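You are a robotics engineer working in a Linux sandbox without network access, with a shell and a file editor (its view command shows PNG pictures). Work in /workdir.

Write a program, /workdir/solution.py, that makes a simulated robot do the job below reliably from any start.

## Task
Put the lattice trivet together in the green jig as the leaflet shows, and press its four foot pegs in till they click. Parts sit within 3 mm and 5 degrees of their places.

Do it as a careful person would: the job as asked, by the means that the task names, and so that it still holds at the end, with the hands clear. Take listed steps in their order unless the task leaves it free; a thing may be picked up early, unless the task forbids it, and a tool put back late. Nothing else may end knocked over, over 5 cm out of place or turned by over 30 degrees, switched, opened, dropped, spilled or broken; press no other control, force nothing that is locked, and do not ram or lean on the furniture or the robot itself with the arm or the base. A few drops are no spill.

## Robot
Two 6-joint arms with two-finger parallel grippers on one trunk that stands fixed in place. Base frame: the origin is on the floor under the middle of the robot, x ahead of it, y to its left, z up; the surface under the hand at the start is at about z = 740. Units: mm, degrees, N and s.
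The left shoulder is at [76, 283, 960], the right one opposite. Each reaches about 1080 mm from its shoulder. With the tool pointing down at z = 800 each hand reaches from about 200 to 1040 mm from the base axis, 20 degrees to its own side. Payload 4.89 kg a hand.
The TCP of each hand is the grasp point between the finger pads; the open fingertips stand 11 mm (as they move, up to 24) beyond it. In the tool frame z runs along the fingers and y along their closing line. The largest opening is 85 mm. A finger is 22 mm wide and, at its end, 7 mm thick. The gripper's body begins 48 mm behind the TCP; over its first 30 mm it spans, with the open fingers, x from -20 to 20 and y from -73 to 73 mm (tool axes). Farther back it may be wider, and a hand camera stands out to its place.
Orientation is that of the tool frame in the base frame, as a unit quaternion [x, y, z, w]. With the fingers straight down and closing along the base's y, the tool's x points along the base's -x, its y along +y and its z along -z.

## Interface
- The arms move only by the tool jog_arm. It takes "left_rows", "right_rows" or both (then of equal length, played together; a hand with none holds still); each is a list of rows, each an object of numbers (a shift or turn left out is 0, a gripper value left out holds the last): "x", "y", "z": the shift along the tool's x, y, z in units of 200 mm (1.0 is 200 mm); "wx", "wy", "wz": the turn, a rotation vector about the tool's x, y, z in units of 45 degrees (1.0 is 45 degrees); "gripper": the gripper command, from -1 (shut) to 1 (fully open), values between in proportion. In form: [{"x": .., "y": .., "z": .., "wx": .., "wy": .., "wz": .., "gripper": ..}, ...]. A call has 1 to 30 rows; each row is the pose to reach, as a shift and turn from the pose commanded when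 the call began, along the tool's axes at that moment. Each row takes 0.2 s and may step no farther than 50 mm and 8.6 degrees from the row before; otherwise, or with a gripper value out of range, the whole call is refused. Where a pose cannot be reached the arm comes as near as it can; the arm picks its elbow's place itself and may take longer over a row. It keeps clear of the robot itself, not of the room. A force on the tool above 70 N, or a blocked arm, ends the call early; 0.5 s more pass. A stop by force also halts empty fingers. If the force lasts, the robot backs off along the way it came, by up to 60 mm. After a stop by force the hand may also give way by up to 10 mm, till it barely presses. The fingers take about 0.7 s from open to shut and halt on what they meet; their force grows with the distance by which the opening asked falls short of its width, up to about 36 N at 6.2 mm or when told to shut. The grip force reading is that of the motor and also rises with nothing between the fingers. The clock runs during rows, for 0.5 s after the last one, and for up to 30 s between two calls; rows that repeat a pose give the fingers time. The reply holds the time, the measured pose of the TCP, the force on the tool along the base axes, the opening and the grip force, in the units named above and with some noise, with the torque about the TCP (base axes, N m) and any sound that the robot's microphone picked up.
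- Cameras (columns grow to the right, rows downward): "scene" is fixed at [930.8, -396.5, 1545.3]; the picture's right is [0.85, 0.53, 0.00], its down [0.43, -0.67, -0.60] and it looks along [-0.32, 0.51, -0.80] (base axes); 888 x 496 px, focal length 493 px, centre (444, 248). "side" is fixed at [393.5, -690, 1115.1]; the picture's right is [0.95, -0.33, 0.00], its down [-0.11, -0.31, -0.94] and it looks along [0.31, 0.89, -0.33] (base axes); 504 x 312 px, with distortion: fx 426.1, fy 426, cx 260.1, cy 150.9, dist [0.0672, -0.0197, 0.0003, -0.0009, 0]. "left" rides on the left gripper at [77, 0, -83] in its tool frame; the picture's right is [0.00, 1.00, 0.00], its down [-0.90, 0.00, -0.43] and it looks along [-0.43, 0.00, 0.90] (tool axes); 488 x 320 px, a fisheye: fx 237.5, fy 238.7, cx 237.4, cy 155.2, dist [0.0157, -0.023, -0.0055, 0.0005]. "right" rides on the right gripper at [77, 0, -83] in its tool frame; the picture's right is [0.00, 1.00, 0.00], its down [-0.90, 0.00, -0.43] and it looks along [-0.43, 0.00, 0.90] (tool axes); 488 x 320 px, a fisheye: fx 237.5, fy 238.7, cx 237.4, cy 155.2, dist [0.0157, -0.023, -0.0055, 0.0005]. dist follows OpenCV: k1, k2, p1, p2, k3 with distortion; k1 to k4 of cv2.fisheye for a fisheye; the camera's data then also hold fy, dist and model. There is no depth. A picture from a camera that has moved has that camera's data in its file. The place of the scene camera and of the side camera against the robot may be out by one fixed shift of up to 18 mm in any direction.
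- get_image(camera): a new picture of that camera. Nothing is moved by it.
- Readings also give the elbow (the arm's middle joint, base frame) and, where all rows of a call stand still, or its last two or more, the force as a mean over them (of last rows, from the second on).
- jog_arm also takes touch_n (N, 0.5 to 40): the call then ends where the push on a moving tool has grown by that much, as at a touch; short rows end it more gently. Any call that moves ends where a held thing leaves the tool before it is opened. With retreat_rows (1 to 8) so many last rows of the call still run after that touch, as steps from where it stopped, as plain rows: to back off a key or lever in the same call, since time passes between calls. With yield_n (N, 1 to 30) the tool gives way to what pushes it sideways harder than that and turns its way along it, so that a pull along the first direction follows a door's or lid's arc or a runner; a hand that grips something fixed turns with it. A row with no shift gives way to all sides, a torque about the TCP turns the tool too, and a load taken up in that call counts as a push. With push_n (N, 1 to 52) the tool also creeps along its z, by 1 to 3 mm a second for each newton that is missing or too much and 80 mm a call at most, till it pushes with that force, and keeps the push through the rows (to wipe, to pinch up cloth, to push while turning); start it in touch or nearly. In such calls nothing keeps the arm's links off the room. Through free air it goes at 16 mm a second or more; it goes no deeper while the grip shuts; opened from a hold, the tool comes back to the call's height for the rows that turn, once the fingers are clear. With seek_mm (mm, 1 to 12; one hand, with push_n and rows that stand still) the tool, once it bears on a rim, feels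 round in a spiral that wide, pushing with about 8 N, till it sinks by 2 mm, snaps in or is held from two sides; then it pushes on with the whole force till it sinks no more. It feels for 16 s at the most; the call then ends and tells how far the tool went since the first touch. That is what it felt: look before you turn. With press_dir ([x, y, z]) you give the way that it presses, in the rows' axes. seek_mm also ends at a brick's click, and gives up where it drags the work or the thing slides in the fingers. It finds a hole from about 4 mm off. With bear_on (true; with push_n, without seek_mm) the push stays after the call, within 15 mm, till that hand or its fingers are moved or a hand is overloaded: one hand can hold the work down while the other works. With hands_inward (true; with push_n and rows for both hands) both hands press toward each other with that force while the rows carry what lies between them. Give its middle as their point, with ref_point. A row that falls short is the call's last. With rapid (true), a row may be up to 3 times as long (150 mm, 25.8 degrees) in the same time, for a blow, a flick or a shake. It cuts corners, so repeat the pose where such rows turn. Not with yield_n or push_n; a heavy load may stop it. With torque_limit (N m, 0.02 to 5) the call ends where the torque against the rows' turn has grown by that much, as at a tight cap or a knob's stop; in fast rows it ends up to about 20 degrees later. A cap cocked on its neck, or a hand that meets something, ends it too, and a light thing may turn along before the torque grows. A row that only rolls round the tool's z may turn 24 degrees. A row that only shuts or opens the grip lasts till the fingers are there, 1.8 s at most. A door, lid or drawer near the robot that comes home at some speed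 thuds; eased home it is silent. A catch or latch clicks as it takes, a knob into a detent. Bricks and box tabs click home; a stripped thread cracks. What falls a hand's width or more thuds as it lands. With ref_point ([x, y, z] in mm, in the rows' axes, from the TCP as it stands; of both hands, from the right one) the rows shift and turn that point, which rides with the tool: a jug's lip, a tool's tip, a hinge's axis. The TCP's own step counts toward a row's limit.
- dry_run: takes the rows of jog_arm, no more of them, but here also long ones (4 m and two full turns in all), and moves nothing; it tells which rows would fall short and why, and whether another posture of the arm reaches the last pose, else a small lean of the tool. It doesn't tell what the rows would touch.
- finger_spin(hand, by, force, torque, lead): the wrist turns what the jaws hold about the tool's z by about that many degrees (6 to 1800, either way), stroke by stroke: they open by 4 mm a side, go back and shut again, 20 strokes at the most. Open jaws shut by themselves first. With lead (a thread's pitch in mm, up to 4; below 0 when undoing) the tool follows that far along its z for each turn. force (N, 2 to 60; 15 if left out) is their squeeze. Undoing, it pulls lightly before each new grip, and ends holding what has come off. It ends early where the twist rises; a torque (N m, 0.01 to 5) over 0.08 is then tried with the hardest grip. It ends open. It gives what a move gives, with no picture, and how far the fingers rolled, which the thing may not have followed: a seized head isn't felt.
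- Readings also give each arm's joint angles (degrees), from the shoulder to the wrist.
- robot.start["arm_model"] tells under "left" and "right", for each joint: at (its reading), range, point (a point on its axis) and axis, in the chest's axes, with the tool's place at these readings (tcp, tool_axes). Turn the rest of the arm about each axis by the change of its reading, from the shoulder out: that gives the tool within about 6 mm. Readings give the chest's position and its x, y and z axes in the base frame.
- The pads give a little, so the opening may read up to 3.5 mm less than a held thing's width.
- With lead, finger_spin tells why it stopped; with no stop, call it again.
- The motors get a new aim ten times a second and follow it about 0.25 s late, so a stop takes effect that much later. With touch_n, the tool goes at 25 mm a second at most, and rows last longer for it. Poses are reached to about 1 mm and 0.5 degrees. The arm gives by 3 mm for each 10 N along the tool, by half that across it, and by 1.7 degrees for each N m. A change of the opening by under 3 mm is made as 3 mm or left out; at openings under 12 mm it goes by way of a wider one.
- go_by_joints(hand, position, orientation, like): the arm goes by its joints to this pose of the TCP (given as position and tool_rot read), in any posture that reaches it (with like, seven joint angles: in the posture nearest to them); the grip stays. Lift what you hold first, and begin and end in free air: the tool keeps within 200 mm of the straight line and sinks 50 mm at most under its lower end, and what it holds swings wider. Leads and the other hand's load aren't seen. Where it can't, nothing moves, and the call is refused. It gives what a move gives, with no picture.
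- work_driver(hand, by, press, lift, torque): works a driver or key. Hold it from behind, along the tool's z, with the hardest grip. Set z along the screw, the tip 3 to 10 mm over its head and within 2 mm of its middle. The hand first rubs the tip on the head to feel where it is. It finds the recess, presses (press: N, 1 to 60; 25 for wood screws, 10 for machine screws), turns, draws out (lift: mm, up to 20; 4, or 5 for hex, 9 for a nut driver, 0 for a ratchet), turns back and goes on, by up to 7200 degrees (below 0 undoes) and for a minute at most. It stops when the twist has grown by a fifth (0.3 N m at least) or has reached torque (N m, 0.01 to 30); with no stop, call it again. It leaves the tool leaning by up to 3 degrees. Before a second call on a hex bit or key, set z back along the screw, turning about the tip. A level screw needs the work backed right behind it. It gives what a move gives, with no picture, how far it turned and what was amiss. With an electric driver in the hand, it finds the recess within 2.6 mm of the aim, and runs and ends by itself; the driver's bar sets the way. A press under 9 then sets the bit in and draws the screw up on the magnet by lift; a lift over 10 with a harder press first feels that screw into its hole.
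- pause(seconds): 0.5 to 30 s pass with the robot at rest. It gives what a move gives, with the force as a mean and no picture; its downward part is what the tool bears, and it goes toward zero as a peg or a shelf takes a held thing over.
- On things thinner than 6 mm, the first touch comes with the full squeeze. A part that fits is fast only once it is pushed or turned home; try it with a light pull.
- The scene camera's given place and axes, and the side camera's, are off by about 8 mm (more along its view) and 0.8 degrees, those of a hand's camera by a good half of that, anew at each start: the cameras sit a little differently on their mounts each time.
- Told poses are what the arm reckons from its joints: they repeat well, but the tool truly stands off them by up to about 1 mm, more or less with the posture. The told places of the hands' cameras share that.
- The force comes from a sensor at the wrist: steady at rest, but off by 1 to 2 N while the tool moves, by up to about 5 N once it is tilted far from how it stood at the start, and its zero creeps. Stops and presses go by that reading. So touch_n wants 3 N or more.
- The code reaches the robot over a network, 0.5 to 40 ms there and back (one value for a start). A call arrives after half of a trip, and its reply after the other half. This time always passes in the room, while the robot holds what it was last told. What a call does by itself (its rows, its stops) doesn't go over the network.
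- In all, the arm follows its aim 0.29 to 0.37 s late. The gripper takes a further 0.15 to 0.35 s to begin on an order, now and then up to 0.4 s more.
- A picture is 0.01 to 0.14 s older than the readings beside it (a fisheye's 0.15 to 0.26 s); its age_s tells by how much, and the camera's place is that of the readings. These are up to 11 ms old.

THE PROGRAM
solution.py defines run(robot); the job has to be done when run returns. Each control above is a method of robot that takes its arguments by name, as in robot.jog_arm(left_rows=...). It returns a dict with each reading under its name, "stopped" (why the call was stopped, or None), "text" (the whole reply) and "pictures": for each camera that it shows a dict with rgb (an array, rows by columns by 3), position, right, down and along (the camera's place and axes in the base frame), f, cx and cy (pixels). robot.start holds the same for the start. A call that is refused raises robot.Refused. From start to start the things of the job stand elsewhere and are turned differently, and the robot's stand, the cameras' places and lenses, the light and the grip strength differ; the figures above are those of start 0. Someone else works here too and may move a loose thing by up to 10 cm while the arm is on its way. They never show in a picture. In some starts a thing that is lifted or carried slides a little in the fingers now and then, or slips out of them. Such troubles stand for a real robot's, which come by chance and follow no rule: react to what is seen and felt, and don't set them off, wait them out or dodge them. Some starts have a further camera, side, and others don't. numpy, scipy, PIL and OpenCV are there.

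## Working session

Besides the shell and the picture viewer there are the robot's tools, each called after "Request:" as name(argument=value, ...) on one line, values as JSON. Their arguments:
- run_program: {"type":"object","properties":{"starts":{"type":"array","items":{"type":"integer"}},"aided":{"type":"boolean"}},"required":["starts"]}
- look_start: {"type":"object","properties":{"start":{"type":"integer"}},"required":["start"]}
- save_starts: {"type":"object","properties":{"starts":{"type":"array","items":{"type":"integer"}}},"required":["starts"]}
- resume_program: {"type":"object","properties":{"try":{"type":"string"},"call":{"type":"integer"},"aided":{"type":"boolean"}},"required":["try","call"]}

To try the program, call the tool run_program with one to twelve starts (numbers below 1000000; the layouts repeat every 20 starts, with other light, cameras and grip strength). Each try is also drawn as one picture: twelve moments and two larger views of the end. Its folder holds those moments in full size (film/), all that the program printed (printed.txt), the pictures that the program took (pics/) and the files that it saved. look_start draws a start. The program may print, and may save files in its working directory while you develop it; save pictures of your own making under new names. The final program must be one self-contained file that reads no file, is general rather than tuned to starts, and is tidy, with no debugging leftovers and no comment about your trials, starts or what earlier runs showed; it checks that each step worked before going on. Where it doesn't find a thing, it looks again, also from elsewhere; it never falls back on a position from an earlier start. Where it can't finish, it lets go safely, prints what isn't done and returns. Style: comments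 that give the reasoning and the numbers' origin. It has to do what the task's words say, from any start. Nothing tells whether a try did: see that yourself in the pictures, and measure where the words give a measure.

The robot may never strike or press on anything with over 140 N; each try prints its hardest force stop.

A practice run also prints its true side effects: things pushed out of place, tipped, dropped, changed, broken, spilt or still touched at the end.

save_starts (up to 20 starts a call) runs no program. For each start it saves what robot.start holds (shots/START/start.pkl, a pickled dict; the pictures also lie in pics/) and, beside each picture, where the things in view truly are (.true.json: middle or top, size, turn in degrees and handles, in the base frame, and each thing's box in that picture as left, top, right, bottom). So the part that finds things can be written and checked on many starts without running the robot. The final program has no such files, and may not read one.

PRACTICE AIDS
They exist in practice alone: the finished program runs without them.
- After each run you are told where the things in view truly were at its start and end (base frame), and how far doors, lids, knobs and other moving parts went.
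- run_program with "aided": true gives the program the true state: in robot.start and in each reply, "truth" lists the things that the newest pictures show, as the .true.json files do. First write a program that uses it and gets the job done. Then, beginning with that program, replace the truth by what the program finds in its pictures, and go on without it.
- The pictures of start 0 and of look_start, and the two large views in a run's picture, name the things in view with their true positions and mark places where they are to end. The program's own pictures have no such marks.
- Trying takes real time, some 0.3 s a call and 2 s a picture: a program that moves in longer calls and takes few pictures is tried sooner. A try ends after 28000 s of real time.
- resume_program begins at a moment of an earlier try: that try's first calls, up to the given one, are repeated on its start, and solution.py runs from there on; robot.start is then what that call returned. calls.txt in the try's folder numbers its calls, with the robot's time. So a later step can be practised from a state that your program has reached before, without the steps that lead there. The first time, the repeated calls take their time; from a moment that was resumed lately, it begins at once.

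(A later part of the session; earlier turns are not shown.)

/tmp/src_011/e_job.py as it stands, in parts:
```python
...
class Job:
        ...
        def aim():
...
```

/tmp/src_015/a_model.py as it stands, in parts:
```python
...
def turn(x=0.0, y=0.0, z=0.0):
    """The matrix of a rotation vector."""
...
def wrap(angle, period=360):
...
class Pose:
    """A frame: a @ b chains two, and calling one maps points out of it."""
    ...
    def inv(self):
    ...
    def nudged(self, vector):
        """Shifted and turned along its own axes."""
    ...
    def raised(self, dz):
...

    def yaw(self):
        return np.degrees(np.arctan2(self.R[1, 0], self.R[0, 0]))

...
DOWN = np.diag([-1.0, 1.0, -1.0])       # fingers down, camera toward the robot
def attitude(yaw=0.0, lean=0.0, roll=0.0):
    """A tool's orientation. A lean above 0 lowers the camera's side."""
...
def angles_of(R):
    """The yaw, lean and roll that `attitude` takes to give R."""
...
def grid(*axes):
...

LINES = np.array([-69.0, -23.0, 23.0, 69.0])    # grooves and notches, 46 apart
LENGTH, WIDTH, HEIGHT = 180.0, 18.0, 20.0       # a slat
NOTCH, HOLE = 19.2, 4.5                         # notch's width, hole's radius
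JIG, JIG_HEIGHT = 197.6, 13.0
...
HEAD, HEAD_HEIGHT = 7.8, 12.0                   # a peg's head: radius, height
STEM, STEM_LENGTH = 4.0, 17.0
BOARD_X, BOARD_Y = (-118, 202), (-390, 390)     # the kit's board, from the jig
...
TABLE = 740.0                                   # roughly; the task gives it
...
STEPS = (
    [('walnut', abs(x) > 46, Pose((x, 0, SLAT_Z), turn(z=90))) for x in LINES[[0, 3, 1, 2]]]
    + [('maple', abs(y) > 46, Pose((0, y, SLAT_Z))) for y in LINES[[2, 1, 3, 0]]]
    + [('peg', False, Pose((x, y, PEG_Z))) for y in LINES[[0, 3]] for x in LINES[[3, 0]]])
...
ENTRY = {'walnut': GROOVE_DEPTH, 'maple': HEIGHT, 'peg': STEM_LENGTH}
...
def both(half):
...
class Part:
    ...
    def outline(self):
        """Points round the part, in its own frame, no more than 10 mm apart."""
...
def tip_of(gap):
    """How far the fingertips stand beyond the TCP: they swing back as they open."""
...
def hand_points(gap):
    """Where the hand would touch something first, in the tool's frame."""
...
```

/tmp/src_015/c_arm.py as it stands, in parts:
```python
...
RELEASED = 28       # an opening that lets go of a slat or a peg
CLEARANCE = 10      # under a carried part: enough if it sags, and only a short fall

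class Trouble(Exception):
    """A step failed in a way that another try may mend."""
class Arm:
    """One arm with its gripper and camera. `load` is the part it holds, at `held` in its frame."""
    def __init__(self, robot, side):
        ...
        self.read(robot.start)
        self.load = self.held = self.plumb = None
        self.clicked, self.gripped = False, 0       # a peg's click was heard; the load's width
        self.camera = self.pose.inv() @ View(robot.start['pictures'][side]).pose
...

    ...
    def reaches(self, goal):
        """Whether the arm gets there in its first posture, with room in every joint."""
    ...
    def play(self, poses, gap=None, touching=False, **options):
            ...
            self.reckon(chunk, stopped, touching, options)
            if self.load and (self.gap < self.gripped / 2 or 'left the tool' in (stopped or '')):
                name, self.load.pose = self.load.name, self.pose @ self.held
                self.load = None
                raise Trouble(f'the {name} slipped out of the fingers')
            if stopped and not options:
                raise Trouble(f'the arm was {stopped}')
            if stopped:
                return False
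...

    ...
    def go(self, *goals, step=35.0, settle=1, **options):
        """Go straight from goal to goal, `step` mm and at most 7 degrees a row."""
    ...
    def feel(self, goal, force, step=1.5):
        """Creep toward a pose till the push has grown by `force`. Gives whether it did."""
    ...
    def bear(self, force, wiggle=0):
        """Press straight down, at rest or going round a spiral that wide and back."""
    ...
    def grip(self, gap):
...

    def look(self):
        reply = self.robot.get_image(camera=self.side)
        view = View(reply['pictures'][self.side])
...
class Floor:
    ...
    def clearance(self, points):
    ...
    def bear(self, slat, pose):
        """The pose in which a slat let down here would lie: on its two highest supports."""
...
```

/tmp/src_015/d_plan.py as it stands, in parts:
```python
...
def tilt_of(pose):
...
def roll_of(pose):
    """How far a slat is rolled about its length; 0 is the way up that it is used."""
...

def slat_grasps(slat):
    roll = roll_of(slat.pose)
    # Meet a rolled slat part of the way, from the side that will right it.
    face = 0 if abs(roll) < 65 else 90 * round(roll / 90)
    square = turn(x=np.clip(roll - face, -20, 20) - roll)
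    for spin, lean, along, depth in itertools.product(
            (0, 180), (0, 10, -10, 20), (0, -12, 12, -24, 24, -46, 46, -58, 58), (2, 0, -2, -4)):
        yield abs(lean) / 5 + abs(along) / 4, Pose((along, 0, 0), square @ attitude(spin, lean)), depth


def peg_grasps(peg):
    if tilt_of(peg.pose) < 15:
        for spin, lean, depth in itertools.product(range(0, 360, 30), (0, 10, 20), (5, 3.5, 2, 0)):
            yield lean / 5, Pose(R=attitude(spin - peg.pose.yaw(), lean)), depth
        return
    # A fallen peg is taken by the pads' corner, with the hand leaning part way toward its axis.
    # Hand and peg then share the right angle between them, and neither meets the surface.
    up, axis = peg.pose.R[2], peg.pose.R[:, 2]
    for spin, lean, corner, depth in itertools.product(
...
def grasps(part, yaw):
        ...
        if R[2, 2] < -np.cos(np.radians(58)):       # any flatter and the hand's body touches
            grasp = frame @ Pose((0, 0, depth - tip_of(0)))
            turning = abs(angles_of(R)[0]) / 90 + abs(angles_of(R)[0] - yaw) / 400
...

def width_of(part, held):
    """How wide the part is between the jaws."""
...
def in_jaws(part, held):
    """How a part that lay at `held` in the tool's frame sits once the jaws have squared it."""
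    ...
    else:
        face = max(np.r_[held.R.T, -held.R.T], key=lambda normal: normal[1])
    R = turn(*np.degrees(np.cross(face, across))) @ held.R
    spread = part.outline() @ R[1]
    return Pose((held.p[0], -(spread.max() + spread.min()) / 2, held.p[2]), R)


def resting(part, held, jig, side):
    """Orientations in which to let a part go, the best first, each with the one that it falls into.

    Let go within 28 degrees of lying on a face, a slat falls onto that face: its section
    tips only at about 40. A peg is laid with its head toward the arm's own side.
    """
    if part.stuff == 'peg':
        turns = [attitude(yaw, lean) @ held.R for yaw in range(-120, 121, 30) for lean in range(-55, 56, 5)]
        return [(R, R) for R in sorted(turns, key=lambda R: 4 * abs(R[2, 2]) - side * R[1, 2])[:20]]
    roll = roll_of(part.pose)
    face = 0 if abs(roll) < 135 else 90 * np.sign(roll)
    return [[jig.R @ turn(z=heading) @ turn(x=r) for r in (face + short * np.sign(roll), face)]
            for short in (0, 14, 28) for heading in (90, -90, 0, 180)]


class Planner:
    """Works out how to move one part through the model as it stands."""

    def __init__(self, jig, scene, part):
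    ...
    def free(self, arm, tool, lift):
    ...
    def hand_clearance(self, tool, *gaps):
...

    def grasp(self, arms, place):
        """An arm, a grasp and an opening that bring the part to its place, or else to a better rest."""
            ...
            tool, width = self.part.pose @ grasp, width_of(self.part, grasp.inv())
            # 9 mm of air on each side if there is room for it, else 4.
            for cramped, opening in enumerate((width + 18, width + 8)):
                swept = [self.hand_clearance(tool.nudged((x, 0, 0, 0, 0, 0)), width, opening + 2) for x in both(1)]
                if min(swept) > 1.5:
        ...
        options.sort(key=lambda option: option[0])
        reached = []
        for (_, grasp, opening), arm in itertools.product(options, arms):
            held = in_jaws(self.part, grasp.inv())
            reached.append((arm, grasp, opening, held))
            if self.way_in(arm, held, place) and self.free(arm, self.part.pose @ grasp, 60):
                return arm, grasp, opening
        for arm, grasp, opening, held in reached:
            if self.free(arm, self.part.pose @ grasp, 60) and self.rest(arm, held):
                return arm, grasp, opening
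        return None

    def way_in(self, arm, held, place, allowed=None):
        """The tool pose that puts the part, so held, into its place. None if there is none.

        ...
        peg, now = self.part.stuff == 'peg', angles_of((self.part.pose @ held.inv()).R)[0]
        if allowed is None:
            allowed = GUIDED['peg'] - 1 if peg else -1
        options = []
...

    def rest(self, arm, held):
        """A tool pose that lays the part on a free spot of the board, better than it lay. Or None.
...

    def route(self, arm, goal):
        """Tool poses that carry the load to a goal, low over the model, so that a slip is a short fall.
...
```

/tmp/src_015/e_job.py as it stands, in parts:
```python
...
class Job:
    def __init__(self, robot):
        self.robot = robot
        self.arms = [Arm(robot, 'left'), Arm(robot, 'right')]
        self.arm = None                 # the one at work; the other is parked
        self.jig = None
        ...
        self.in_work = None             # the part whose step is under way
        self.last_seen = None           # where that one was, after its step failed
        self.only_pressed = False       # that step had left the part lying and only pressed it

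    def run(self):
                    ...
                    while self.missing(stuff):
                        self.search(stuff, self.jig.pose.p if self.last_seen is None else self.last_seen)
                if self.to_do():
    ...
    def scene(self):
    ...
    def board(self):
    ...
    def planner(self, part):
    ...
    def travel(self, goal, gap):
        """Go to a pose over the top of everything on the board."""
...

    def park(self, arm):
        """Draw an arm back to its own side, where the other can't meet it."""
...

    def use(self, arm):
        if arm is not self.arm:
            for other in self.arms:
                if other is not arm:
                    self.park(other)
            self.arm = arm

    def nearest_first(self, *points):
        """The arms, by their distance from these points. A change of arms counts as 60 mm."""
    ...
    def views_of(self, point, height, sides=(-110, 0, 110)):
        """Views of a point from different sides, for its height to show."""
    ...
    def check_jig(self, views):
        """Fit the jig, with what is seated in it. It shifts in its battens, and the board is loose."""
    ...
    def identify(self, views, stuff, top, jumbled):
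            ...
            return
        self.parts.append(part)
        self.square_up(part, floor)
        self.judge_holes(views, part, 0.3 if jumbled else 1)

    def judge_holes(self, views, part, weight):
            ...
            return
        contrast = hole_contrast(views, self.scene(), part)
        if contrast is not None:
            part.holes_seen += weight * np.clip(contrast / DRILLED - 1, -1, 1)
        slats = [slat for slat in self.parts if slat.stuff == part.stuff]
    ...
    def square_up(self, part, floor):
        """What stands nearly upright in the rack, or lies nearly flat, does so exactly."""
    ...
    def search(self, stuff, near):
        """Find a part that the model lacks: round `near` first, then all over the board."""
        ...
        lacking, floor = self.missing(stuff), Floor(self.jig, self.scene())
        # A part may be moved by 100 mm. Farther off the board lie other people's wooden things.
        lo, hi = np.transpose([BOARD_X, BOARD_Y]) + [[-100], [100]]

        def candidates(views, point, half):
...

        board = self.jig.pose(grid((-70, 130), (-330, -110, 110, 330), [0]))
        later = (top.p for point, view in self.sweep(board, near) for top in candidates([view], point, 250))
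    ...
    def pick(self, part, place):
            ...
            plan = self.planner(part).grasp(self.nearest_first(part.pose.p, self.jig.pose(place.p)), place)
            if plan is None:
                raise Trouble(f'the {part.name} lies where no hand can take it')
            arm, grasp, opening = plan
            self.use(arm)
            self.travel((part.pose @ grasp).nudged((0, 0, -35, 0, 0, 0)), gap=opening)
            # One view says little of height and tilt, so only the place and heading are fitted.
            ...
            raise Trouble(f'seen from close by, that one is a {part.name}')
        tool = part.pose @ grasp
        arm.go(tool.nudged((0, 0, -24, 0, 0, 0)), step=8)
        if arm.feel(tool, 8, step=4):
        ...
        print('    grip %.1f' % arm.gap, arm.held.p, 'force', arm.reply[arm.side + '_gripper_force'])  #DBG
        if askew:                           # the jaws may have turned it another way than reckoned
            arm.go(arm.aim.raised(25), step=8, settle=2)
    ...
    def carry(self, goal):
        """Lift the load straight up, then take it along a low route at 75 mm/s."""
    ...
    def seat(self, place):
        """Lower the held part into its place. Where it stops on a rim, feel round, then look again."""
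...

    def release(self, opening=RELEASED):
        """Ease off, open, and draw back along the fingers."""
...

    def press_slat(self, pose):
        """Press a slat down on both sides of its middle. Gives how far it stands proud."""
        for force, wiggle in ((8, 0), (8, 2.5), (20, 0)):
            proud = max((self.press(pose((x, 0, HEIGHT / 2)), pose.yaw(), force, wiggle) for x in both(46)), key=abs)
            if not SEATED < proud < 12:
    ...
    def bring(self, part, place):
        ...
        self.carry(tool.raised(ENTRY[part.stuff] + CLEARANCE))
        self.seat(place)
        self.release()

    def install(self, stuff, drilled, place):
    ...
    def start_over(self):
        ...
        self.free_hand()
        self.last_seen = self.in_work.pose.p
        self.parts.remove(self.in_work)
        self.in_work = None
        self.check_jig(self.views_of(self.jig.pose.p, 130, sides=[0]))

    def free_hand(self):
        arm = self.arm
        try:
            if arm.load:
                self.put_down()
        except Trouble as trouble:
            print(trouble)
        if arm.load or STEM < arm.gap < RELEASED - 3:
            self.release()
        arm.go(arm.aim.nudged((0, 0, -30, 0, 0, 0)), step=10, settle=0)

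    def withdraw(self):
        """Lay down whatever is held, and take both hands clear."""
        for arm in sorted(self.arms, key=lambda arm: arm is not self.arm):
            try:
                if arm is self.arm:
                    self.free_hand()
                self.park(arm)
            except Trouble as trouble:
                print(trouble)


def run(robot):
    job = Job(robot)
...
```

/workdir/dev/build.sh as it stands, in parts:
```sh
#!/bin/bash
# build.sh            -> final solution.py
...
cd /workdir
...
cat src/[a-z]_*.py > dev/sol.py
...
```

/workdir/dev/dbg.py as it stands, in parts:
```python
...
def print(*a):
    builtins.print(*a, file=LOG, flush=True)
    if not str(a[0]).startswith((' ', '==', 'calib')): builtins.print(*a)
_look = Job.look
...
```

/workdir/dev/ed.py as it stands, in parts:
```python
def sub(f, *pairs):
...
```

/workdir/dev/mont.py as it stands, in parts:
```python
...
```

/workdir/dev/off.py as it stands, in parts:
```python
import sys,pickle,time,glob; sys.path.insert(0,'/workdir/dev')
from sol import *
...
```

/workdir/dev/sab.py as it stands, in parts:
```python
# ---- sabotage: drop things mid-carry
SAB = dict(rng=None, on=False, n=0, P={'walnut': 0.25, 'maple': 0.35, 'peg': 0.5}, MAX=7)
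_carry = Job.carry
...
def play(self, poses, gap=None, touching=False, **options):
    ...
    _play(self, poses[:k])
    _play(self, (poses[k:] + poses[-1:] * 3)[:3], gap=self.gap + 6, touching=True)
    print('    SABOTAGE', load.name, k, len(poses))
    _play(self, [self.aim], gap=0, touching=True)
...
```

```bash
cd /workdir/dev && cat > /tmp/e1.py <<'EOF'
import sys; sys.path.insert(0,'/workdir/dev')
from ed import sub
sub('c_arm.py',
"""        self.load = self.held = self.plumb = None
""","""        self.partner = self.load = self.held = self.plumb = None
""",
"""            if self.load and (self.gap < self.gripped / 2 or 'left the tool' in (stopped or '')):
""","""            lost = 'left the tool' in (stopped or '')       # this may be told a call late
            if self.load and (lost or self.gap < self.gripped / 2):
""",
"""            if stopped and not options:
                raise Trouble(f'the arm was {stopped}')
""","""            if stopped and not options and not lost:
                raise Trouble(f'the arm was {stopped}')
""",
"""    def look(self):
        reply = self.robot.get_image""",
"""    def take(self, part, tool):
        \"\"\"Bring the open fingers round a part, and shut them.\"\"\"
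        self.go(tool.backed(24), step=8)
        if self.feel(tool, 8, step=4):
            raise Trouble(f'the fingers met something beside the {part.name}')
        self.grip(0)
        if self.gap < STEM:
            raise Trouble(f'the fingers missed the {part.name}')
        self.load, self.gripped = part, self.gap
        self.held = in_jaws(part, self.pose.inv() @ part.pose)
        up = self.pose.R[2]
        self.plumb = turn(y=np.degrees(np.arctan2(up[0], up[2])))
        print('    grip %.1f' % self.gap, self.held.p, 'force', self.reply[self.side + '_gripper_force'])  #DBG

    def release(self, opening=RELEASED, back=30):
        \"\"\"Ease off, open, and draw back along the fingers.\"\"\"
        self.go(Pose((*self.aim.p[:2], self.pose.p[2] + 0.5), self.aim.R), touching=True)
        if self.load:
            self.load.pose, self.load = self.pose @ self.held, None
        self.grip(opening)
        self.go(self.aim.backed(back), step=10)

    def park(self):
        \"\"\"Draw back to this arm's own side, where the other can't meet it.\"\"\"
        spot = Pose((450, 400 * self.sign, TABLE + 240), attitude())
        if np.linalg.norm(self.aim.p - spot.p) > 10:
            self.go(self.aim.raised(max(TABLE + 150 - self.aim.p[2], 0)), spot)

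    def look(self):
        reply = self.robot.get_image""")

sub('a_model.py',
"""    def yaw(self):
""","""    def backed(self, far):
        \"\"\"A tool's pose, drawn back along its fingers.\"\"\"
        return self @ Pose((0, 0, -far))

    def yaw(self):
""")

sub('d_plan.py',
("def slat_grasps(slat):","def peg_grasps"),
'''def slat_grasps(slat):
    """Flat on two faces. One that stands on an edge may also be pinched from above by two edges."""
    roll = roll_of(slat.pose)
    ways = [(0, face, (2, 0, -2, -4)) for face in range(-180, 181, 90) if abs(roll - face) < 55]
    askew = abs(wrap(roll, 90))
    if askew > 15:
        # The jaws don't square it then, and they ride up unless they pass its deeper edge.
        edge = np.hypot(WIDTH, HEIGHT) / 2 * np.sin(np.radians(48 - askew))
        ways.append((10, roll, (edge + 6, edge + 4)))
    for cost, face, depths in ways:
        # Across its height, a finger needs a land between two notches to bear on.
        alongs = (0, -46, 46, -80, 80) + ((-12, 12, -24, 24, -58, 58) if face % 180 == 0 else ())
        for spin, lean, along, depth in itertools.product((0, 180), (0, 10, -10, 20), alongs, depths):
            yield (cost + abs(face) / 9 + abs(lean) / 5 + abs(along) / 4,
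                   Pose((along, 0, 0), turn(x=-face) @ attitude(spin, lean)), depth)


''',
"grasp = frame @ Pose((0, 0, depth - tip_of(0)))","grasp = frame.backed(tip_of(0) - depth)",
"""        face = max(np.r_[held.R.T, -held.R.T], key=lambda normal: normal[1])
""","""        face = max(np.r_[held.R.T, -held.R.T], key=lambda normal: normal[1])
        if face[1] < np.cos(np.radians(14)):        # held by two edges, it stays as it is
            face = across
""",
("def resting(part, held, jig, side):","class Planner"),
'''def resting(part, held, jig, side):
    """Orientations in which to let a part go, the best first, each with the one that it falls into.

    Let go within 28 degrees of lying on a face, a slat falls onto that face: its section
    tips only at about 40. A peg is laid with its head toward the arm's own side; on its
    head, it falls over from 35 degrees on.
    """
    if part.stuff == 'peg':
        turns = [attitude(yaw, lean) @ held.R for yaw in range(-120, 121, 30) for lean in range(-55, 56, 5)]
        turns.sort(key=lambda R: 4 * abs(R[2, 2]) - side * R[1, 2])
        return [(R, R) for R in turns if R[2, 2] > -np.cos(np.radians(40))]
    roll = roll_of(Pose(R=DOWN @ held.R))
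    return [[jig.R @ turn(z=heading) @ turn(x=r) for r in (face + np.clip(wrap(roll - face), -short, short), face)]
            for face in (0, 90, -90, 180) if abs(wrap(roll - face)) < 58
            for short in (0, 14, 28) for heading in (90, -90, 0, 180)]


''',
("        reached = []\n","    def way_in"),
'''        reached = []
        for (_, grasp, opening), arm in itertools.product(options, arms):
            if self.free(arm, self.part.pose @ grasp, 60):
                held = in_jaws(self.part, grasp.inv())
                if self.way_in(arm, held, place):
                    return arm, grasp, opening
                reached.append((arm, grasp, opening, held))
        for remedy, (arm, grasp, opening, held) in itertools.product((self.handover, self.rest), reached):
            if remedy(arm, held):
                return arm, grasp, opening
        return None

''',
"""        if allowed is None:
""","""        if not peg and abs(held.R[1, 1]) < 0.99:    # its sides don't lie on the pads
            return None
        if allowed is None:
""",
("    def rest(self, arm, held):","    def route"),
'''    def handover(self, arm, held):
        """The two tool poses that pass a slat, held by the wrong faces, to the other hand. Or None.

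        One hand can't roll far enough over a flat board. So each comes from its own side, rolled
        by 45 degrees, over the jig, and the second gets the slat a quarter turn nearer to upright.
        """
        if self.part.stuff == 'peg' or np.abs(held.R[1]).max() < 0.97:
            return None
        for heading, roll in itertools.product((0, 180), (45, -45, 135, -135)):
            slat = Pose(self.jig.p, turn(z=heading) @ turn(x=roll))
            give = slat @ held.inv()
            # The second hand takes the land that is farther from the first one's knuckles.
            land = slat.p - (np.copysign(46, give.backed(60).p[0] - slat.p[0]), 0, 0)
            take = Pose(land, attitude(roll=45 * arm.sign)).backed(tip_of(0) - 5)
            square = abs(give.R[:, 2] @ take.R[:, 2]) < 0.1 and give.R[2, 2] < 0
            if square and slat.R[:, 2] @ (give.R[:, 2] - take.R[:, 2]) > 0.5:
                hand = hand_points(HEIGHT + AIR)
                lift = CLEARANCE - self.wide_floor.clearance(np.r_[give(hand), take(hand), slat(self.part.outline())])
                if self.free(arm, give.raised(lift), 50) and self.free(arm.partner, take.raised(lift), 50):
                    return give.raised(lift), take.raised(lift)
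        return None

    def rest(self, arm, held):
        """A tool pose that lays the part on a free spot of the board. None if there is none."""
        part, floor, side, peg = self.part, self.wide_floor, arm.sign, self.part.stuff == 'peg'
        places = self.jig(grid(range(*BOARD_X, 8), range(*BOARD_Y, 8), [-JIG_HEIGHT]))
        places = places[np.abs(floor(places) - floor.board) < 1]
        # Near the arm's own side there is the most freedom to take a peg again.
        handy = self.jig((0, side * 200, 0)) if peg else part.pose.p
        places = places[np.argsort(np.linalg.norm(places - handy, axis=1))]
        hand = np.vstack([hand_points(gap) for gap in (WIDTH, width_of(part, held) + AIR)])
        margin = -3 if peg else 1           # a peg may fall the last 3 mm
        for R, flat in resting(part, held, self.jig, side):
            tool = Pose((0, 0, -(part.outline() @ R[2]).min()), R) @ held.inv()
            if tool(hand)[:, 2].min() < margin:
                continue
            # Leave bare board all round it, for the fingers, and more where it may roll.
            room = (part.outline()[::3] @ flat.T)[:, None] + grid(*[(-AIR, 0, AIR)] * 2, [0]) * (1 + peg)
            spots = places[np.abs(floor(places[:, None] + room.reshape(-1, 3)) - floor.board).max(1) < 1]
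            spots = spots[floor.clearance(spots[:, None] + tool(hand)) > margin]
            for spot in spots[::max(len(spots) // 8, 1)]:
                if self.free(arm, Pose(spot + tool.p, tool.R), 50):
                    return Pose(spot + tool.p, tool.R)
        return None

    def way_out(self):
        """The shift, along a free way, that leaves the most room round a part that is hemmed in."""
        ends = [(0, 0, 4), (0, 0, -20)] if self.part.stuff == 'peg' else [(-88, 0, 0), (88, 0, 0)]
        core = self.part.pose(np.linspace(*ends, 23)) - (0, 0, 3)
        ways = np.array([self.jig.R @ turn(z=angle)[:, 0] for angle in range(0, 360, 15)])
        ring = (core[:, None] + 25 * ways).reshape(-1, 3)
        options = []
        for way, far in itertools.product(ways, range(30, 91, 15)):
            swept = core + np.linspace(6, far, 20)[:, None, None] * way
            stays_up = self.floor(core[11] + far * way) >= min(self.floor(core[11]), self.floor.board) - 1
            if stays_up and self.wide_floor.clearance(swept).min() > 0:
                room = np.mean(self.floor(ring + far * way) < ring[:, 2])
                options.append((room - far / 2000, far * way))
        return max(options, key=lambda option: option[0])[1] if options else None

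''',
"""            # 9 mm of air on each side if there is room for it, else 4.
            for cramped, opening in enumerate((width + 18, width + 8)):
""","""            for cramped, opening in enumerate((width + AIR, width + 8)):    # 4 mm a side will do
""")
sub('c_arm.py',
"""CLEARANCE = 10 ""","""AIR = 18            # how much wider than a part the jaws open to take it
CLEARANCE = 10 """)

sub('e_job.py',
"""        self.arms = [Arm(robot, 'left'), Arm(robot, 'right')]
""","""        self.arms = left, right = Arm(robot, 'left'), Arm(robot, 'right')
        left.partner, right.partner = right, left
""",
"""        self.last_seen = None           # where that one was, after its step failed
""","""        self.lost = None                # what the model held of it, after its step failed
""",
"self.search(stuff, self.jig.pose.p if self.last_seen is None else self.last_seen)",
"self.search(stuff, (self.lost or self.jig).pose.p)",
("    def park(self, arm):","    def nearest_first"),
'''    def use(self, arm):
        if arm is not self.arm:
            arm.partner.park()
            self.arm = arm

''',
"""        self.parts.append(part)
        self.square_up(part, floor)
""","""        if self.lost and self.lost.stuff == stuff:          # it is most likely the same one
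            part.holes_seen = np.clip(self.lost.holes_seen, -4, 4)
        self.parts.append(part)
        self.square_up(part, floor)
""",
"""        contrast = hole_contrast(views, self.scene(), part)
        if contrast is not None:
""","""        contrast = hole_contrast(views, self.scene(), part)
        if contrast is not None and tilt_of(part.pose) < 45:
""",
"""        # A part may be moved by 100 mm. Farther off the board lie other people's wooden things.
        lo, hi = np.transpose([BOARD_X, BOARD_Y]) + [[-100], [100]]
""","""        # A part may be moved by 100 mm, and a peg may roll. But behind the board stands the
        # leaflet, with pictures of the parts, and beyond its ends lie other wooden things.
        lo, hi = np.transpose([BOARD_X, BOARD_Y]) + [(-300, -150), (100, 150)]
""",
"grid((-70, 130), (-330, -110, 110, 330), [0])","grid((-250, -70, 130), (-330, -110, 110, 330), [0])",
"""            if plan is None:
                raise Trouble(f'the {part.name} lies where no hand can take it')
""","""            if plan is None:
                self.drag(part)
                raise Trouble(f'the {part.name} lay where no hand could take it')
""",
"(part.pose @ grasp).nudged((0, 0, -35, 0, 0, 0))","(part.pose @ grasp).backed(35)",
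("        tool = part.pose @ grasp\n","        if askew:  "),
"""        arm.take(part, part.pose @ grasp)
""",
("    def release(self, opening=RELEASED):","    def press_slat"),
'''    def hand_over(self):
        """Pass the held slat to the other hand, where that turns it nearer to upright."""
        giver, taker, part = self.arm, self.arm.partner, self.arm.load
        poses = self.planner(part).handover(giver, giver.held)
        if poses is None:
            return
        self.carry(poses[0])
        part.pose = giver.pose @ giver.held
        print('    hand over', giver.side, angles_of(poses[0].R), np.round(poses[0].p), np.round(poses[1].p))  #DBG
        try:
            taker.go(poses[1].backed(60), gap=HEIGHT + AIR)
            taker.take(part, poses[1])
            giver.load, self.arm = None, taker
        finally:
            self.arm.partner.release(HEIGHT + AIR, back=60)
            self.arm.partner.park()

    def put_down(self):
        """Lay the held part on the board, to take it anew."""
        arm, part = self.arm, self.arm.load
        part.pose = arm.pose @ arm.held
        tool = self.planner(part).rest(arm, arm.held)
        if tool is None:
            tool = arm.aim                  # lower it where it is
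        else:
            self.carry(tool.raised(CLEARANCE))
        print('    put down', angles_of(tool.R), np.round(self.jig.pose.inv()(tool(arm.held.p))))  #DBG
        arm.feel(tool.raised(-60), 4, step=2.5)
        arm.release(width_of(part, arm.held) + AIR)

    def fingertips_at(self, point, heading):
        """The tool pose that sets the shut fingertips on a point, their long side along `heading`."""
        arm = self.arm
        yaw = min(heading + np.array([-180, 0, 180]), key=lambda yaw: abs(yaw - angles_of(arm.aim.R)[0] / 2))
        for lean in (0, 10, 20):
            tips = hand_points(0) @ attitude(yaw, lean).T
            tool = Pose(point - tips[tips[:, 2] < tips[:, 2].min() + 1].mean(0), attitude(yaw, lean))
            if arm.reaches(tool):
                break
        return tool

    def drag(self, part):
        """Draw a part that is hemmed in toward free space, with the shut fingertips on its top."""
        shift = self.planner(part).way_out()
        print('    drag', shift)  #DBG
        if shift is None:
            return
        self.use(self.nearest_first(part.pose.p)[0])
        tool = self.fingertips_at(part.pose.p, np.degrees(np.arctan2(shift[1], shift[0])))
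        self.travel(tool.raised(35), gap=0)
        self.arm.feel(tool, 4, step=4)
        self.arm.go(Pose(self.arm.aim.p + shift, tool.R), step=4, push_n=4, press_dir=(-tool.R[2]).tolist())
        part.pose = Pose(part.pose.p + shift, part.pose.R)

    def press(self, point, heading, force, wiggle=0):
        """Press on a point with the shut fingertips. Gives how far above it they stop."""
        arm, tool = self.arm, self.fingertips_at(point, heading)
        high = max(arm.aim.p[2] - tool.p[2], 20)
        arm.go(arm.aim.raised(tool.p[2] + high - arm.aim.p[2]), tool.raised(high), tool.raised(ENTRY['peg']), gap=0, step=25, settle=1)
        touched = arm.feel(tool.raised(-4), 6, step=4)
        if touched and arm.pose.p[2] - tool.p[2] < 13:      # what stands higher isn't started
            arm.bear(force, wiggle)
        left = arm.pose.p[2] - tool.p[2] + 0.7              # the shut fingertips give that much
        print('    press %.1f' % left, arm.gap, arm.reply[arm.side + '_contact_force'], arm.reply['stopped'])  #DBG
        arm.go(tool.raised(20), step=10, settle=0)
        return left

''',
"""        self.seat(place)
        self.release()
""","""        self.seat(place)
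        self.arm.release()
""",
("        self.last_seen = self.in_work.pose.p\n","def run(robot):"),
'''        self.parts.remove(self.in_work)
        self.lost, self.in_work = self.in_work, None
        self.check_jig(self.views_of(self.jig.pose.p, 130, sides=[0]))

    def free_hand(self):
        for step in (self.hand_over, self.put_down):
            try:
                if self.arm.load:
                    step()
            except Trouble as trouble:
                print(trouble)
        arm = self.arm
        if arm.load or STEM < arm.gap < RELEASED - 3:
            arm.release()
        arm.go(arm.aim.backed(30), step=10, settle=0)

    def withdraw(self):
        """Lay down whatever is held, and take both hands clear."""
        for step in [self.free_hand] * bool(self.arm) + [arm.park for arm in self.arms]:
            try:
                step()
            except Trouble as trouble:
                print(trouble)


''')
EOF
python3 /tmp/e1.py && ./build.sh dev/dbg.py && grep -n "nudged((0, 0\|self.park\|self.release\|last_seen" ../src/*.py; ls ../shots/0; cat t22.py
```

```text
1757 solution.py
pics
start.pkl
from off import *
R=load('012_start64')
ims=[]
for i in (30,31):
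    r=R[i]; v=unpack(r['view']); S=scene_of(r); part=[p for p in S if p.stuff not in('jig','board','rack')][r['load']]
    fit([v],S,S[0],(3,3,1,.3,.3,1),(4,2),riders=[p for p in S if p.place])
    n,(w,pts,nor,goal,br)=match_edges(v,[part],[p for p in S if p is not part],4)
    off=v.centre-w.centre; uv=v.project(pts); goal=goal+off
    sl=((v.project(pts+part.pose.R[:,0]*.1)-uv)*nor).sum(1)/.1; miss=((goal-uv)*nor).sum(1)
    print(n,len(pts),'info',(sl**2).sum(),'pull',(sl*miss).sum()/(sl**2).sum())
    for k in np.argsort(-abs(sl))[:14]: print(uv[k],nor[k],'%.2f %.2f'%(sl[k],miss[k]))
    im=cv2.resize(u8(v.rgb),None,fx=3,fy=3)
    for a,g,s in zip(uv,goal,sl): cv2.circle(im,tuple((a*3+1).astype(int)),1,(255,0,0) if abs(s)>.3 else (0,0,255),-1)
    ims.append(im[:,500:950])
cv2.imwrite('/tmp/a.png',np.hstack(ims)[...,::-1])
```

```bash
cd /workdir/dev && cat > chain.py <<'EOF'
from off import *
import collections
class Rob: pass
def arms_of(k):
    r=Rob(); r.start=pickle.load(open(f'/workdir/shots/{k}/start.pkl','rb'))
    L,R=Arm(r,'left'),Arm(r,'right'); L.partner,R.partner=R,L; return L,R
def scene(rng,step):
    jig=Part('jig',Pose((rng.choice([603,653,703,753]),rng.choice([-30,20,70,120]),772)))
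    S=[jig,Part('board',jig.pose)]
    for i,(stuff,dr,place) in enumerate(STEPS):
        if stuff=='peg': S.append(Part('rack',jig.pose@Pose((155,-75+50*(i-8),1))))
        if i==step: continue
        if i<step: p=Part(stuff,jig.pose@place); p.place=place
        elif stuff=='peg': p=Part(stuff,jig.pose@Pose((155,-75+50*(i-8),10)))
        else: p=Part(stuff,jig.pose@Pose(([-7,49,-63,105][i%4],245 if stuff=='walnut' else -245,-3),turn(z=90)))
        S.append(p)
    return jig,S
def fallen(rng,jig,S,step):
    stuff,_,place=STEPS[step]; part=Part(stuff,Pose()); floor=Floor(jig,S)
    for _ in range(1000):
        if stuff=='peg':
            p=jig.pose((rng.uniform(-110,195),rng.uniform(-250,250),0)); head=rng.random()<.25
            R=turn(z=rng.uniform(0,360))@turn(y=180 if head else 90); part.pose=Pose(p,R)
            pts=part.pose(part.outline()); f=floor(pts)
            if np.ptp(f)>1: continue
            part.pose=part.pose.raised(f.max()-pts[:,2].min()); return part
        if stuff=='maple' and rng.random()<.15:
            part.pose=jig.pose@Pose((rng.uniform(-25,25),place.p[1],19),turn(z=rng.choice([0,180]))@turn(x=rng.choice([48,-48,132,-132],p=[.4,.4,.1,.1]))); return part
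        side=1 if stuff=='walnut' else -1
        p=jig.pose((rng.uniform(-100,140),side*rng.uniform(-60,300),0))
        yaw=90+rng.normal()*8 if stuff=='walnut' else rng.uniform(0,180)
        pose=Pose(p,turn(z=yaw+rng.choice([0,180]))@turn(x=rng.choice([0,90,-90,180],p=[.4,.25,.25,.1])))
        part.pose=floor.bear(part,pose)
        if abs(part.pose.R[2,0])<.3: return part
def chain(arms,jig,S,part,place,log):
    S=S+[part]; out=[]
    for rnd in range(6):
        P=Planner(jig,S,part); order=sorted(arms,key=lambda a:np.linalg.norm(np.array([part.pose.p,jig.pose(place.p)])[:,:2]-a.pivots[0,:2],axis=1).max())
        plan=P.grasp(order,place)
        if plan is None:
            s=P.way_out()
            if s is None: return out+['STUCK']
            out.append('drag'); part.pose=Pose(part.pose.p+s,part.pose.R)
            if part.stuff=='peg' and tilt_of(part.pose)>150: part.pose=Pose((*part.pose.p[:2],Floor(jig,S[:-1])(part.pose.p)+7.8),turn(z=np.degrees(np.arctan2(s[1],s[0])))@turn(y=-90))
            continue
        arm,grasp,opening=plan; held=in_jaws(part,grasp.inv()); arm.aim=part.pose@grasp; arm.held=held
        t=P.way_in(arm,held,place)
        if t: return out+(['in'] if P.route(arm,t.raised(30)) else ['NOROUTE'])
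        h=P.handover(arm,held)
        if h:
            if not P.route(arm,h[0]): return out+['NOROUTE-pass']
            out.append('pass'); part.pose=h[0]@held; arm=arm.partner; held=in_jaws(part,h[1].inv()@part.pose); arm.aim=h[1]; arm.held=held
        t=P.rest(arm,held)
        if t is None: return out+['NOREST']
        if not P.route(arm,t.raised(10)): return out+['NOROUTE-rest']
        out.append('rest'); q=t@held
        if part.stuff=='peg': part.pose=Pose((*q.p[:2],759+7.8),turn(z=np.degrees(np.arctan2(q.R[1,2],q.R[0,2])))@turn(y=90))
        else: part.pose=Pose((*q.p[:2],769),turn(z=q.yaw())@turn(x=90*round(roll_of(q)/90)))
    return out+['LOOP']
if __name__=='__main__':
    lo,hi,n0,n1=map(int,sys.argv[1:5]); C=collections.Counter(); A=[arms_of(k) for k in range(3)]
    for n in range(n0,n1):
        rng=np.random.default_rng(n); step=rng.integers(lo,hi); jig,S=scene(rng,step); part=fallen(rng,jig,S,step); t=time.time()
        d='%d step %d jig %s @%s yaw %.0f roll %.0f tilt %.0f'%(n,step,jig.pose.p[:2],np.round(jig.pose.inv()(part.pose.p)),part.pose.yaw(),roll_of(part.pose),tilt_of(part.pose))
        out=chain(A[n%3],jig,S,part,STEPS[step][2],None); C[' '.join(out)]+=1
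        if out[-1]!='in' or 'drag' in out or time.time()-t>25: print(d,out,'%.0fs'%(time.time()-t),flush=True)
    print(C)
EOF
(OMP_NUM_THREADS=1 timeout 550 python3 chain.py 0 8 0 70 > /tmp/c1.txt 2>&1 &  OMP_NUM_THREADS=1 timeout 550 python3 chain.py 8 12 0 70 > /tmp/c2.txt 2>&1; wait); cat /tmp/c1.txt /tmp/c2.txt
```

```text
16 step 4 jig [703. 120.] @[-8. 23. 19.] yaw 0 roll -48 tilt 48 ['drag', 'pass', 'rest', 'in'] 2s
22 step 6 jig [653.  70.] @[ 8. 69. 19.] yaw 0 roll -48 tilt 48 ['drag', 'in'] 1s
59 step 6 jig [703.  70.] @[-6. 69. 19.] yaw 180 roll 48 tilt 48 ['drag', 'pass', 'rest', 'in'] 2s
66 step 7 jig [753.  20.] @[  6. -69.  19.] yaw 180 roll -48 tilt 48 ['drag', 'pass', 'rest', 'in'] 2s
Counter({'pass rest in': 36, 'in': 18, 'pass rest pass rest in': 11, 'drag pass rest in': 3, 'drag in': 1, 'rest pass rest in': 1})
29 step 11 jig [603.  70.] @[130.  59.  -5.] yaw -50 roll 0 tilt 90 ['drag', 'in'] 1s
57 step 8 jig [703. 120.] @[183.  44.  -5.] yaw -114 roll 0 tilt 90 ['drag', 'in'] 1s
Counter({'in': 36, 'rest in': 24, 'rest rest in': 8, 'drag in': 2})
```

```bash
cd /workdir/dev && cat > /tmp/e2.py <<'EOF'
import sys; sys.path.insert(0,'/workdir/dev')
from ed import sub
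sub('d_plan.py',
("    for cost, face, depths in ways:","def width_of"),
'''    for cost, face, depths in ways:
        # Steps of 4 mm find the cells of the lattice, which are 6 mm wider than a finger.
        for spin, lean, along in itertools.product((0, 180), (0, 10, -10, 20), np.arange(-21, 22) * PITCH / 12):
            on_notch = face % 180 != 0 and abs(wrap(along, PITCH)) > 12     # little to bear on
            yield (cost + abs(face) / 9 + abs(lean) / 5 + abs(along) / 4 + 15 * on_notch,
                   Pose((along, 0, 0), turn(x=-face) @ attitude(spin, lean)), depths)


def peg_grasps(peg):
    if tilt_of(peg.pose) < 15:
        for spin, lean in itertools.product(range(0, 360, 30), (0, 10, 20)):
            yield lean / 5, Pose(R=attitude(spin - peg.pose.yaw(), lean)), (5, 3.5, 2, 0)
        return
    # A fallen peg is taken by the pads' corner, with the hand leaning part way toward its axis.
    # Hand and peg then share the right angle between them, and neither meets the surface.
    up, axis = peg.pose.R[2], peg.pose.R[:, 2]
    for spin, lean, corner in itertools.product((0, 180), range(-180, 180, 10), (0, -6, 6)):
        R = attitude(np.degrees(np.arctan2(up[1], up[0])) + spin, lean)
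        camera_low = (peg.pose.R @ R)[2, 0] < 0
        yield abs(lean) / 10 + 3 * camera_low + abs(corner) / 6, Pose(R[:, 0] * corner, R), (5, 2, -1, -3)
    if abs(axis[2]) < 0.3:                  # lying along a wall, it has only its two ends free
        for spin, aside in itertools.product((90, -90), (0, -3, 3, -6, 6)):
            R = peg.pose.R.T @ attitude(np.degrees(np.arctan2(axis[1], axis[0])) + spin)
            yield 20 + abs(aside), Pose(R[:, 0] * aside - (0, 0, STEM_LENGTH / 2), R), (4, 2)
    if axis[2] < -0.3:                      # head down in a cell of the lattice, only its stem
        for spin, lean in itertools.product(range(0, 360, 30), (0, 20, -20, 35, -35)):
            R = peg.pose.R.T @ attitude(spin, lean)
            yield 20 + 20 * abs(R[2, 1]), Pose((0, 0, -HEAD_HEIGHT / 2 - STEM_LENGTH + 4), R), (5, 2)


def grasps(part, yaw):
    """Tool poses in the part's frame that would hold it, each with its air, the best first.

    A depth is how far the fingertips reach past the grasped point. Deep, central and square is
    best, with little turning from `yaw`; leans are for what lies far away or askew. Where there
    is no room for more, 4 mm of air on each side will do.
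    """
    ranked = []
    for cost, frame, depths in (peg_grasps if part.stuff == 'peg' else slat_grasps)(part):
        R = part.pose.R @ frame.R
        if R[2, 2] < -np.cos(np.radians(58)):       # any flatter and the hand's body touches
            heading = angles_of(R)[0]
            cost += abs(heading) / 90 + abs(heading - yaw) / 400
            ranked += [(cost - depth + 30 * (air < AIR), frame.backed(tip_of(0) - depth), air)
                       for depth in depths for air in (AIR, 8)]
    return [option[1:] for option in sorted(ranked, key=lambda option: option[0])]


''',
("        options = []\n        for grasp in grasps","        for remedy, ("),
'''        reached = []
        for grasp, air in grasps(self.part, angles_of(arms[0].aim.R)[0]):
            tool, width = self.part.pose @ grasp, width_of(self.part, grasp.inv())
            if any(self.hand_clearance(tool @ Pose((x, 0, 0)), width, width + air + 2) < 1.5 for x in both(1)):
                continue
            held = in_jaws(self.part, grasp.inv())
            for arm in arms:
                if self.free(arm, tool, 60):
                    if self.way_in(arm, held, place):
                        return arm, grasp, width + air
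                    reached.append((arm, grasp, width + air, held))
''',
"np.copysign(46, ","np.copysign(PITCH, ")
sub('a_model.py',
"""LINES = np.array([-69.0, -23.0, 23.0, 69.0])    # grooves and notches, 46 apart
""","""PITCH = 46.0                                    # from one groove or notch to the next
LINES = PITCH * np.array([-1.5, -0.5, 0.5, 1.5])
""",
"abs(x) > 46","abs(x) > PITCH","abs(y) > 46","abs(y) > PITCH")
sub('e_job.py',"for x in both(46)","for x in both(PITCH)")
EOF
python3 /tmp/e2.py && ./build.sh dev/dbg.py && (OMP_NUM_THREADS=1 timeout 560 python3 chain.py 0 8 0 120 > /tmp/c1.txt 2>&1 &  OMP_NUM_THREADS=1 timeout 560 python3 chain.py 8 12 0 200 > /tmp/c2.txt 2>&1; wait); cat /tmp/c1.txt /tmp/c2.txt
```

```text
1754 solution.py
0 step 6 jig [703.  70.] @[-24.  69.  19.] yaw 0 roll 132 tilt 132 ['pass', 'rest', 'pass', 'rest', 'in'] 46s
1 step 3 jig [703. 120.] @[-65. 282.  -4.] yaw -83 roll 90 tilt 90 ['pass', 'rest', 'in'] 30s
3 step 6 jig [603. -30.] @[40. 26. 24.] yaw 78 roll 90 tilt 90 ['pass', 'rest', 'in'] 44s
4 step 5 jig [753. 120.] @[ -81. -159.   12.] yaw -112 roll -90 tilt 90 ['pass', 'rest', 'in'] 34s
5 step 5 jig [753. -30.] @[-31.  41.  24.] yaw -111 roll 90 tilt 90 ['pass', 'rest', 'in'] 51s
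6 step 3 jig [703.  70.] @[-11.  75.  24.] yaw 80 roll 90 tilt 90 ['pass', 'rest', 'in'] 49s
8 step 5 jig [653. -30.] @[  89. -253.   14.] yaw -110 roll 90 tilt 90 ['pass', 'rest', 'in'] 27s
9 step 3 jig [753. 120.] @[ 45. 220.  -3.] yaw 99 roll 180 tilt 180 ['pass', 'rest', 'pass', 'rest', 'in'] 60s
11 step 1 jig [603. 120.] @[ 44. -50.  10.] yaw 88 roll 180 tilt 180 ['pass', 'rest', 'pass', 'rest', 'in'] 90s
12 step 4 jig [653. 120.] @[-57. -66.  24.] yaw -139 roll -90 tilt 90 ['pass', 'rest', 'in'] 27s
29 step 11 jig [603.  70.] @[130.  59.  -5.] yaw -50 roll 0 tilt 90 ['drag', 'in'] 1s
130 step 10 jig [653.  20.] @[182. -10.  -5.] yaw 123 roll 0 tilt 90 ['drag', 'in'] 0s
169 step 11 jig [653.  70.] @[129. 108.  -5.] yaw 37 roll 0 tilt 90 ['drag', 'in'] 0s
181 step 10 jig [753. 120.] @[124. -21.  -5.] yaw 121 roll 0 tilt 90 ['drag', 'in'] 1s
Counter({'in': 111, 'rest in': 61, 'rest rest in': 24, 'drag in': 4})
```

```bash
cd /workdir/dev && cat > /tmp/e3.py <<'EOF'
import sys; sys.path.insert(0,'/workdir/dev')
from ed import sub
sub('d_plan.py',
("    def grasp(self, arms, place):","    def way_in"),
'''    def clear_grasps(self, yaw):
        """The grasps, with their openings, that the fingers have room for even if 1 mm off."""
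        for grasp, air in grasps(self.part, yaw):
            tool, width = self.part.pose @ grasp, width_of(self.part, grasp.inv())
            if all(self.hand_clearance(tool @ Pose((x, 0, 0)), width, width + air + 2) > 1.5 for x in both(1)):
                yield grasp, width + air

    def grasp(self, arms, place):
        """An arm, a grasp and an opening that bring the part to its place, or else nearer to that."""
        uses = functools.partial(self.way_in, place=place), self.handover, self.rest
        for use, options in zip(uses, itertools.tee(self.clear_grasps(angles_of(arms[0].aim.R)[0]), 3)):
            for grasp, opening in options:
                held = in_jaws(self.part, grasp.inv())
                for arm in arms:
                    if use(arm, held) and self.free(arm, self.part.pose @ grasp, 60):
                        return arm, grasp, opening
        return None

''')
EOF
python3 /tmp/e3.py && ./build.sh dev/dbg.py && (OMP_NUM_THREADS=1 timeout 560 python3 chain.py 0 8 0 60 > /tmp/c1.txt 2>&1 &  OMP_NUM_THREADS=1 timeout 560 python3 chain.py 0 8 60 120 > /tmp/c2.txt 2>&1; wait); cat /tmp/c1.txt /tmp/c2.txt
```

```text
1754 solution.py
46 step 4 jig [753. -30.] @[  49. -276.   16.] yaw 15 roll 90 tilt 90 ['rest', 'pass', 'rest', 'in'] 60s
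Counter({'pass rest in': 35, 'in': 16, 'pass rest pass rest in': 8, 'rest pass rest in': 1})
Counter({'pass rest in': 29, 'in': 24, 'pass rest pass rest in': 7})
```

```bash
cd /workdir/dev && python3 - <<'EOF'
s=open('dbg.py').read()
s=s.replace("if not str(a[0]).startswith((' ', '==', 'calib')): builtins.print(*a)","if str(a[0]).startswith(('Stopped', 'The trivet')): builtins.print(*a)")
open('dbg.py','w').write(s)
s=open('sab.py').read()
s=s.replace("P={'walnut': 0.25, 'maple': 0.35, 'peg': 0.5}, MAX=7","P={'walnut': 0.3, 'maple': 0.4, 'peg': 0.3}, MAX=6, TUMBLE=0.5")
s=s.replace("""    _play(self, (poses[k:] + poses[-1:] * 3)[:3], gap=self.gap + 6, touching=True)
""","""    if load.stuff != 'peg' and SAB['rng'].random() < SAB['TUMBLE'] and self.aim.R[2, 2] < -0.9:
        slat = self.pose @ self.held; ang = SAB['rng'].uniform(35, 55)
        opts = [(slat.turned(x=s * ang) @ self.held.inv()).raised(12) for s in (1, -1)]
        goal = min(opts, key=lambda t: np.linalg.norm(t.backed(300).p[:2] - (300, 0)))
        if self.reaches(goal): self.go(self.aim.raised(12), goal, step=15); print('    tumble')
        _play(self, [self.aim], gap=self.gap + 14, touching=True); self.gripped = 0
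        self.load.pose = self.pose @ self.held; self.load = None
        self.go(self.aim.backed(40), step=20); print('    SABOTAGE', load.name, k, len(poses))
        raise Trouble('tumbled')
    _play(self, (poses[k:] + poses[-1:] * 3)[:3], gap=self.gap + 6, touching=True)
""")
open('sab.py','w').write(s)
EOF
./build.sh dev/dbg.py dev/sab.py
```

```text
1787 solution.py
```

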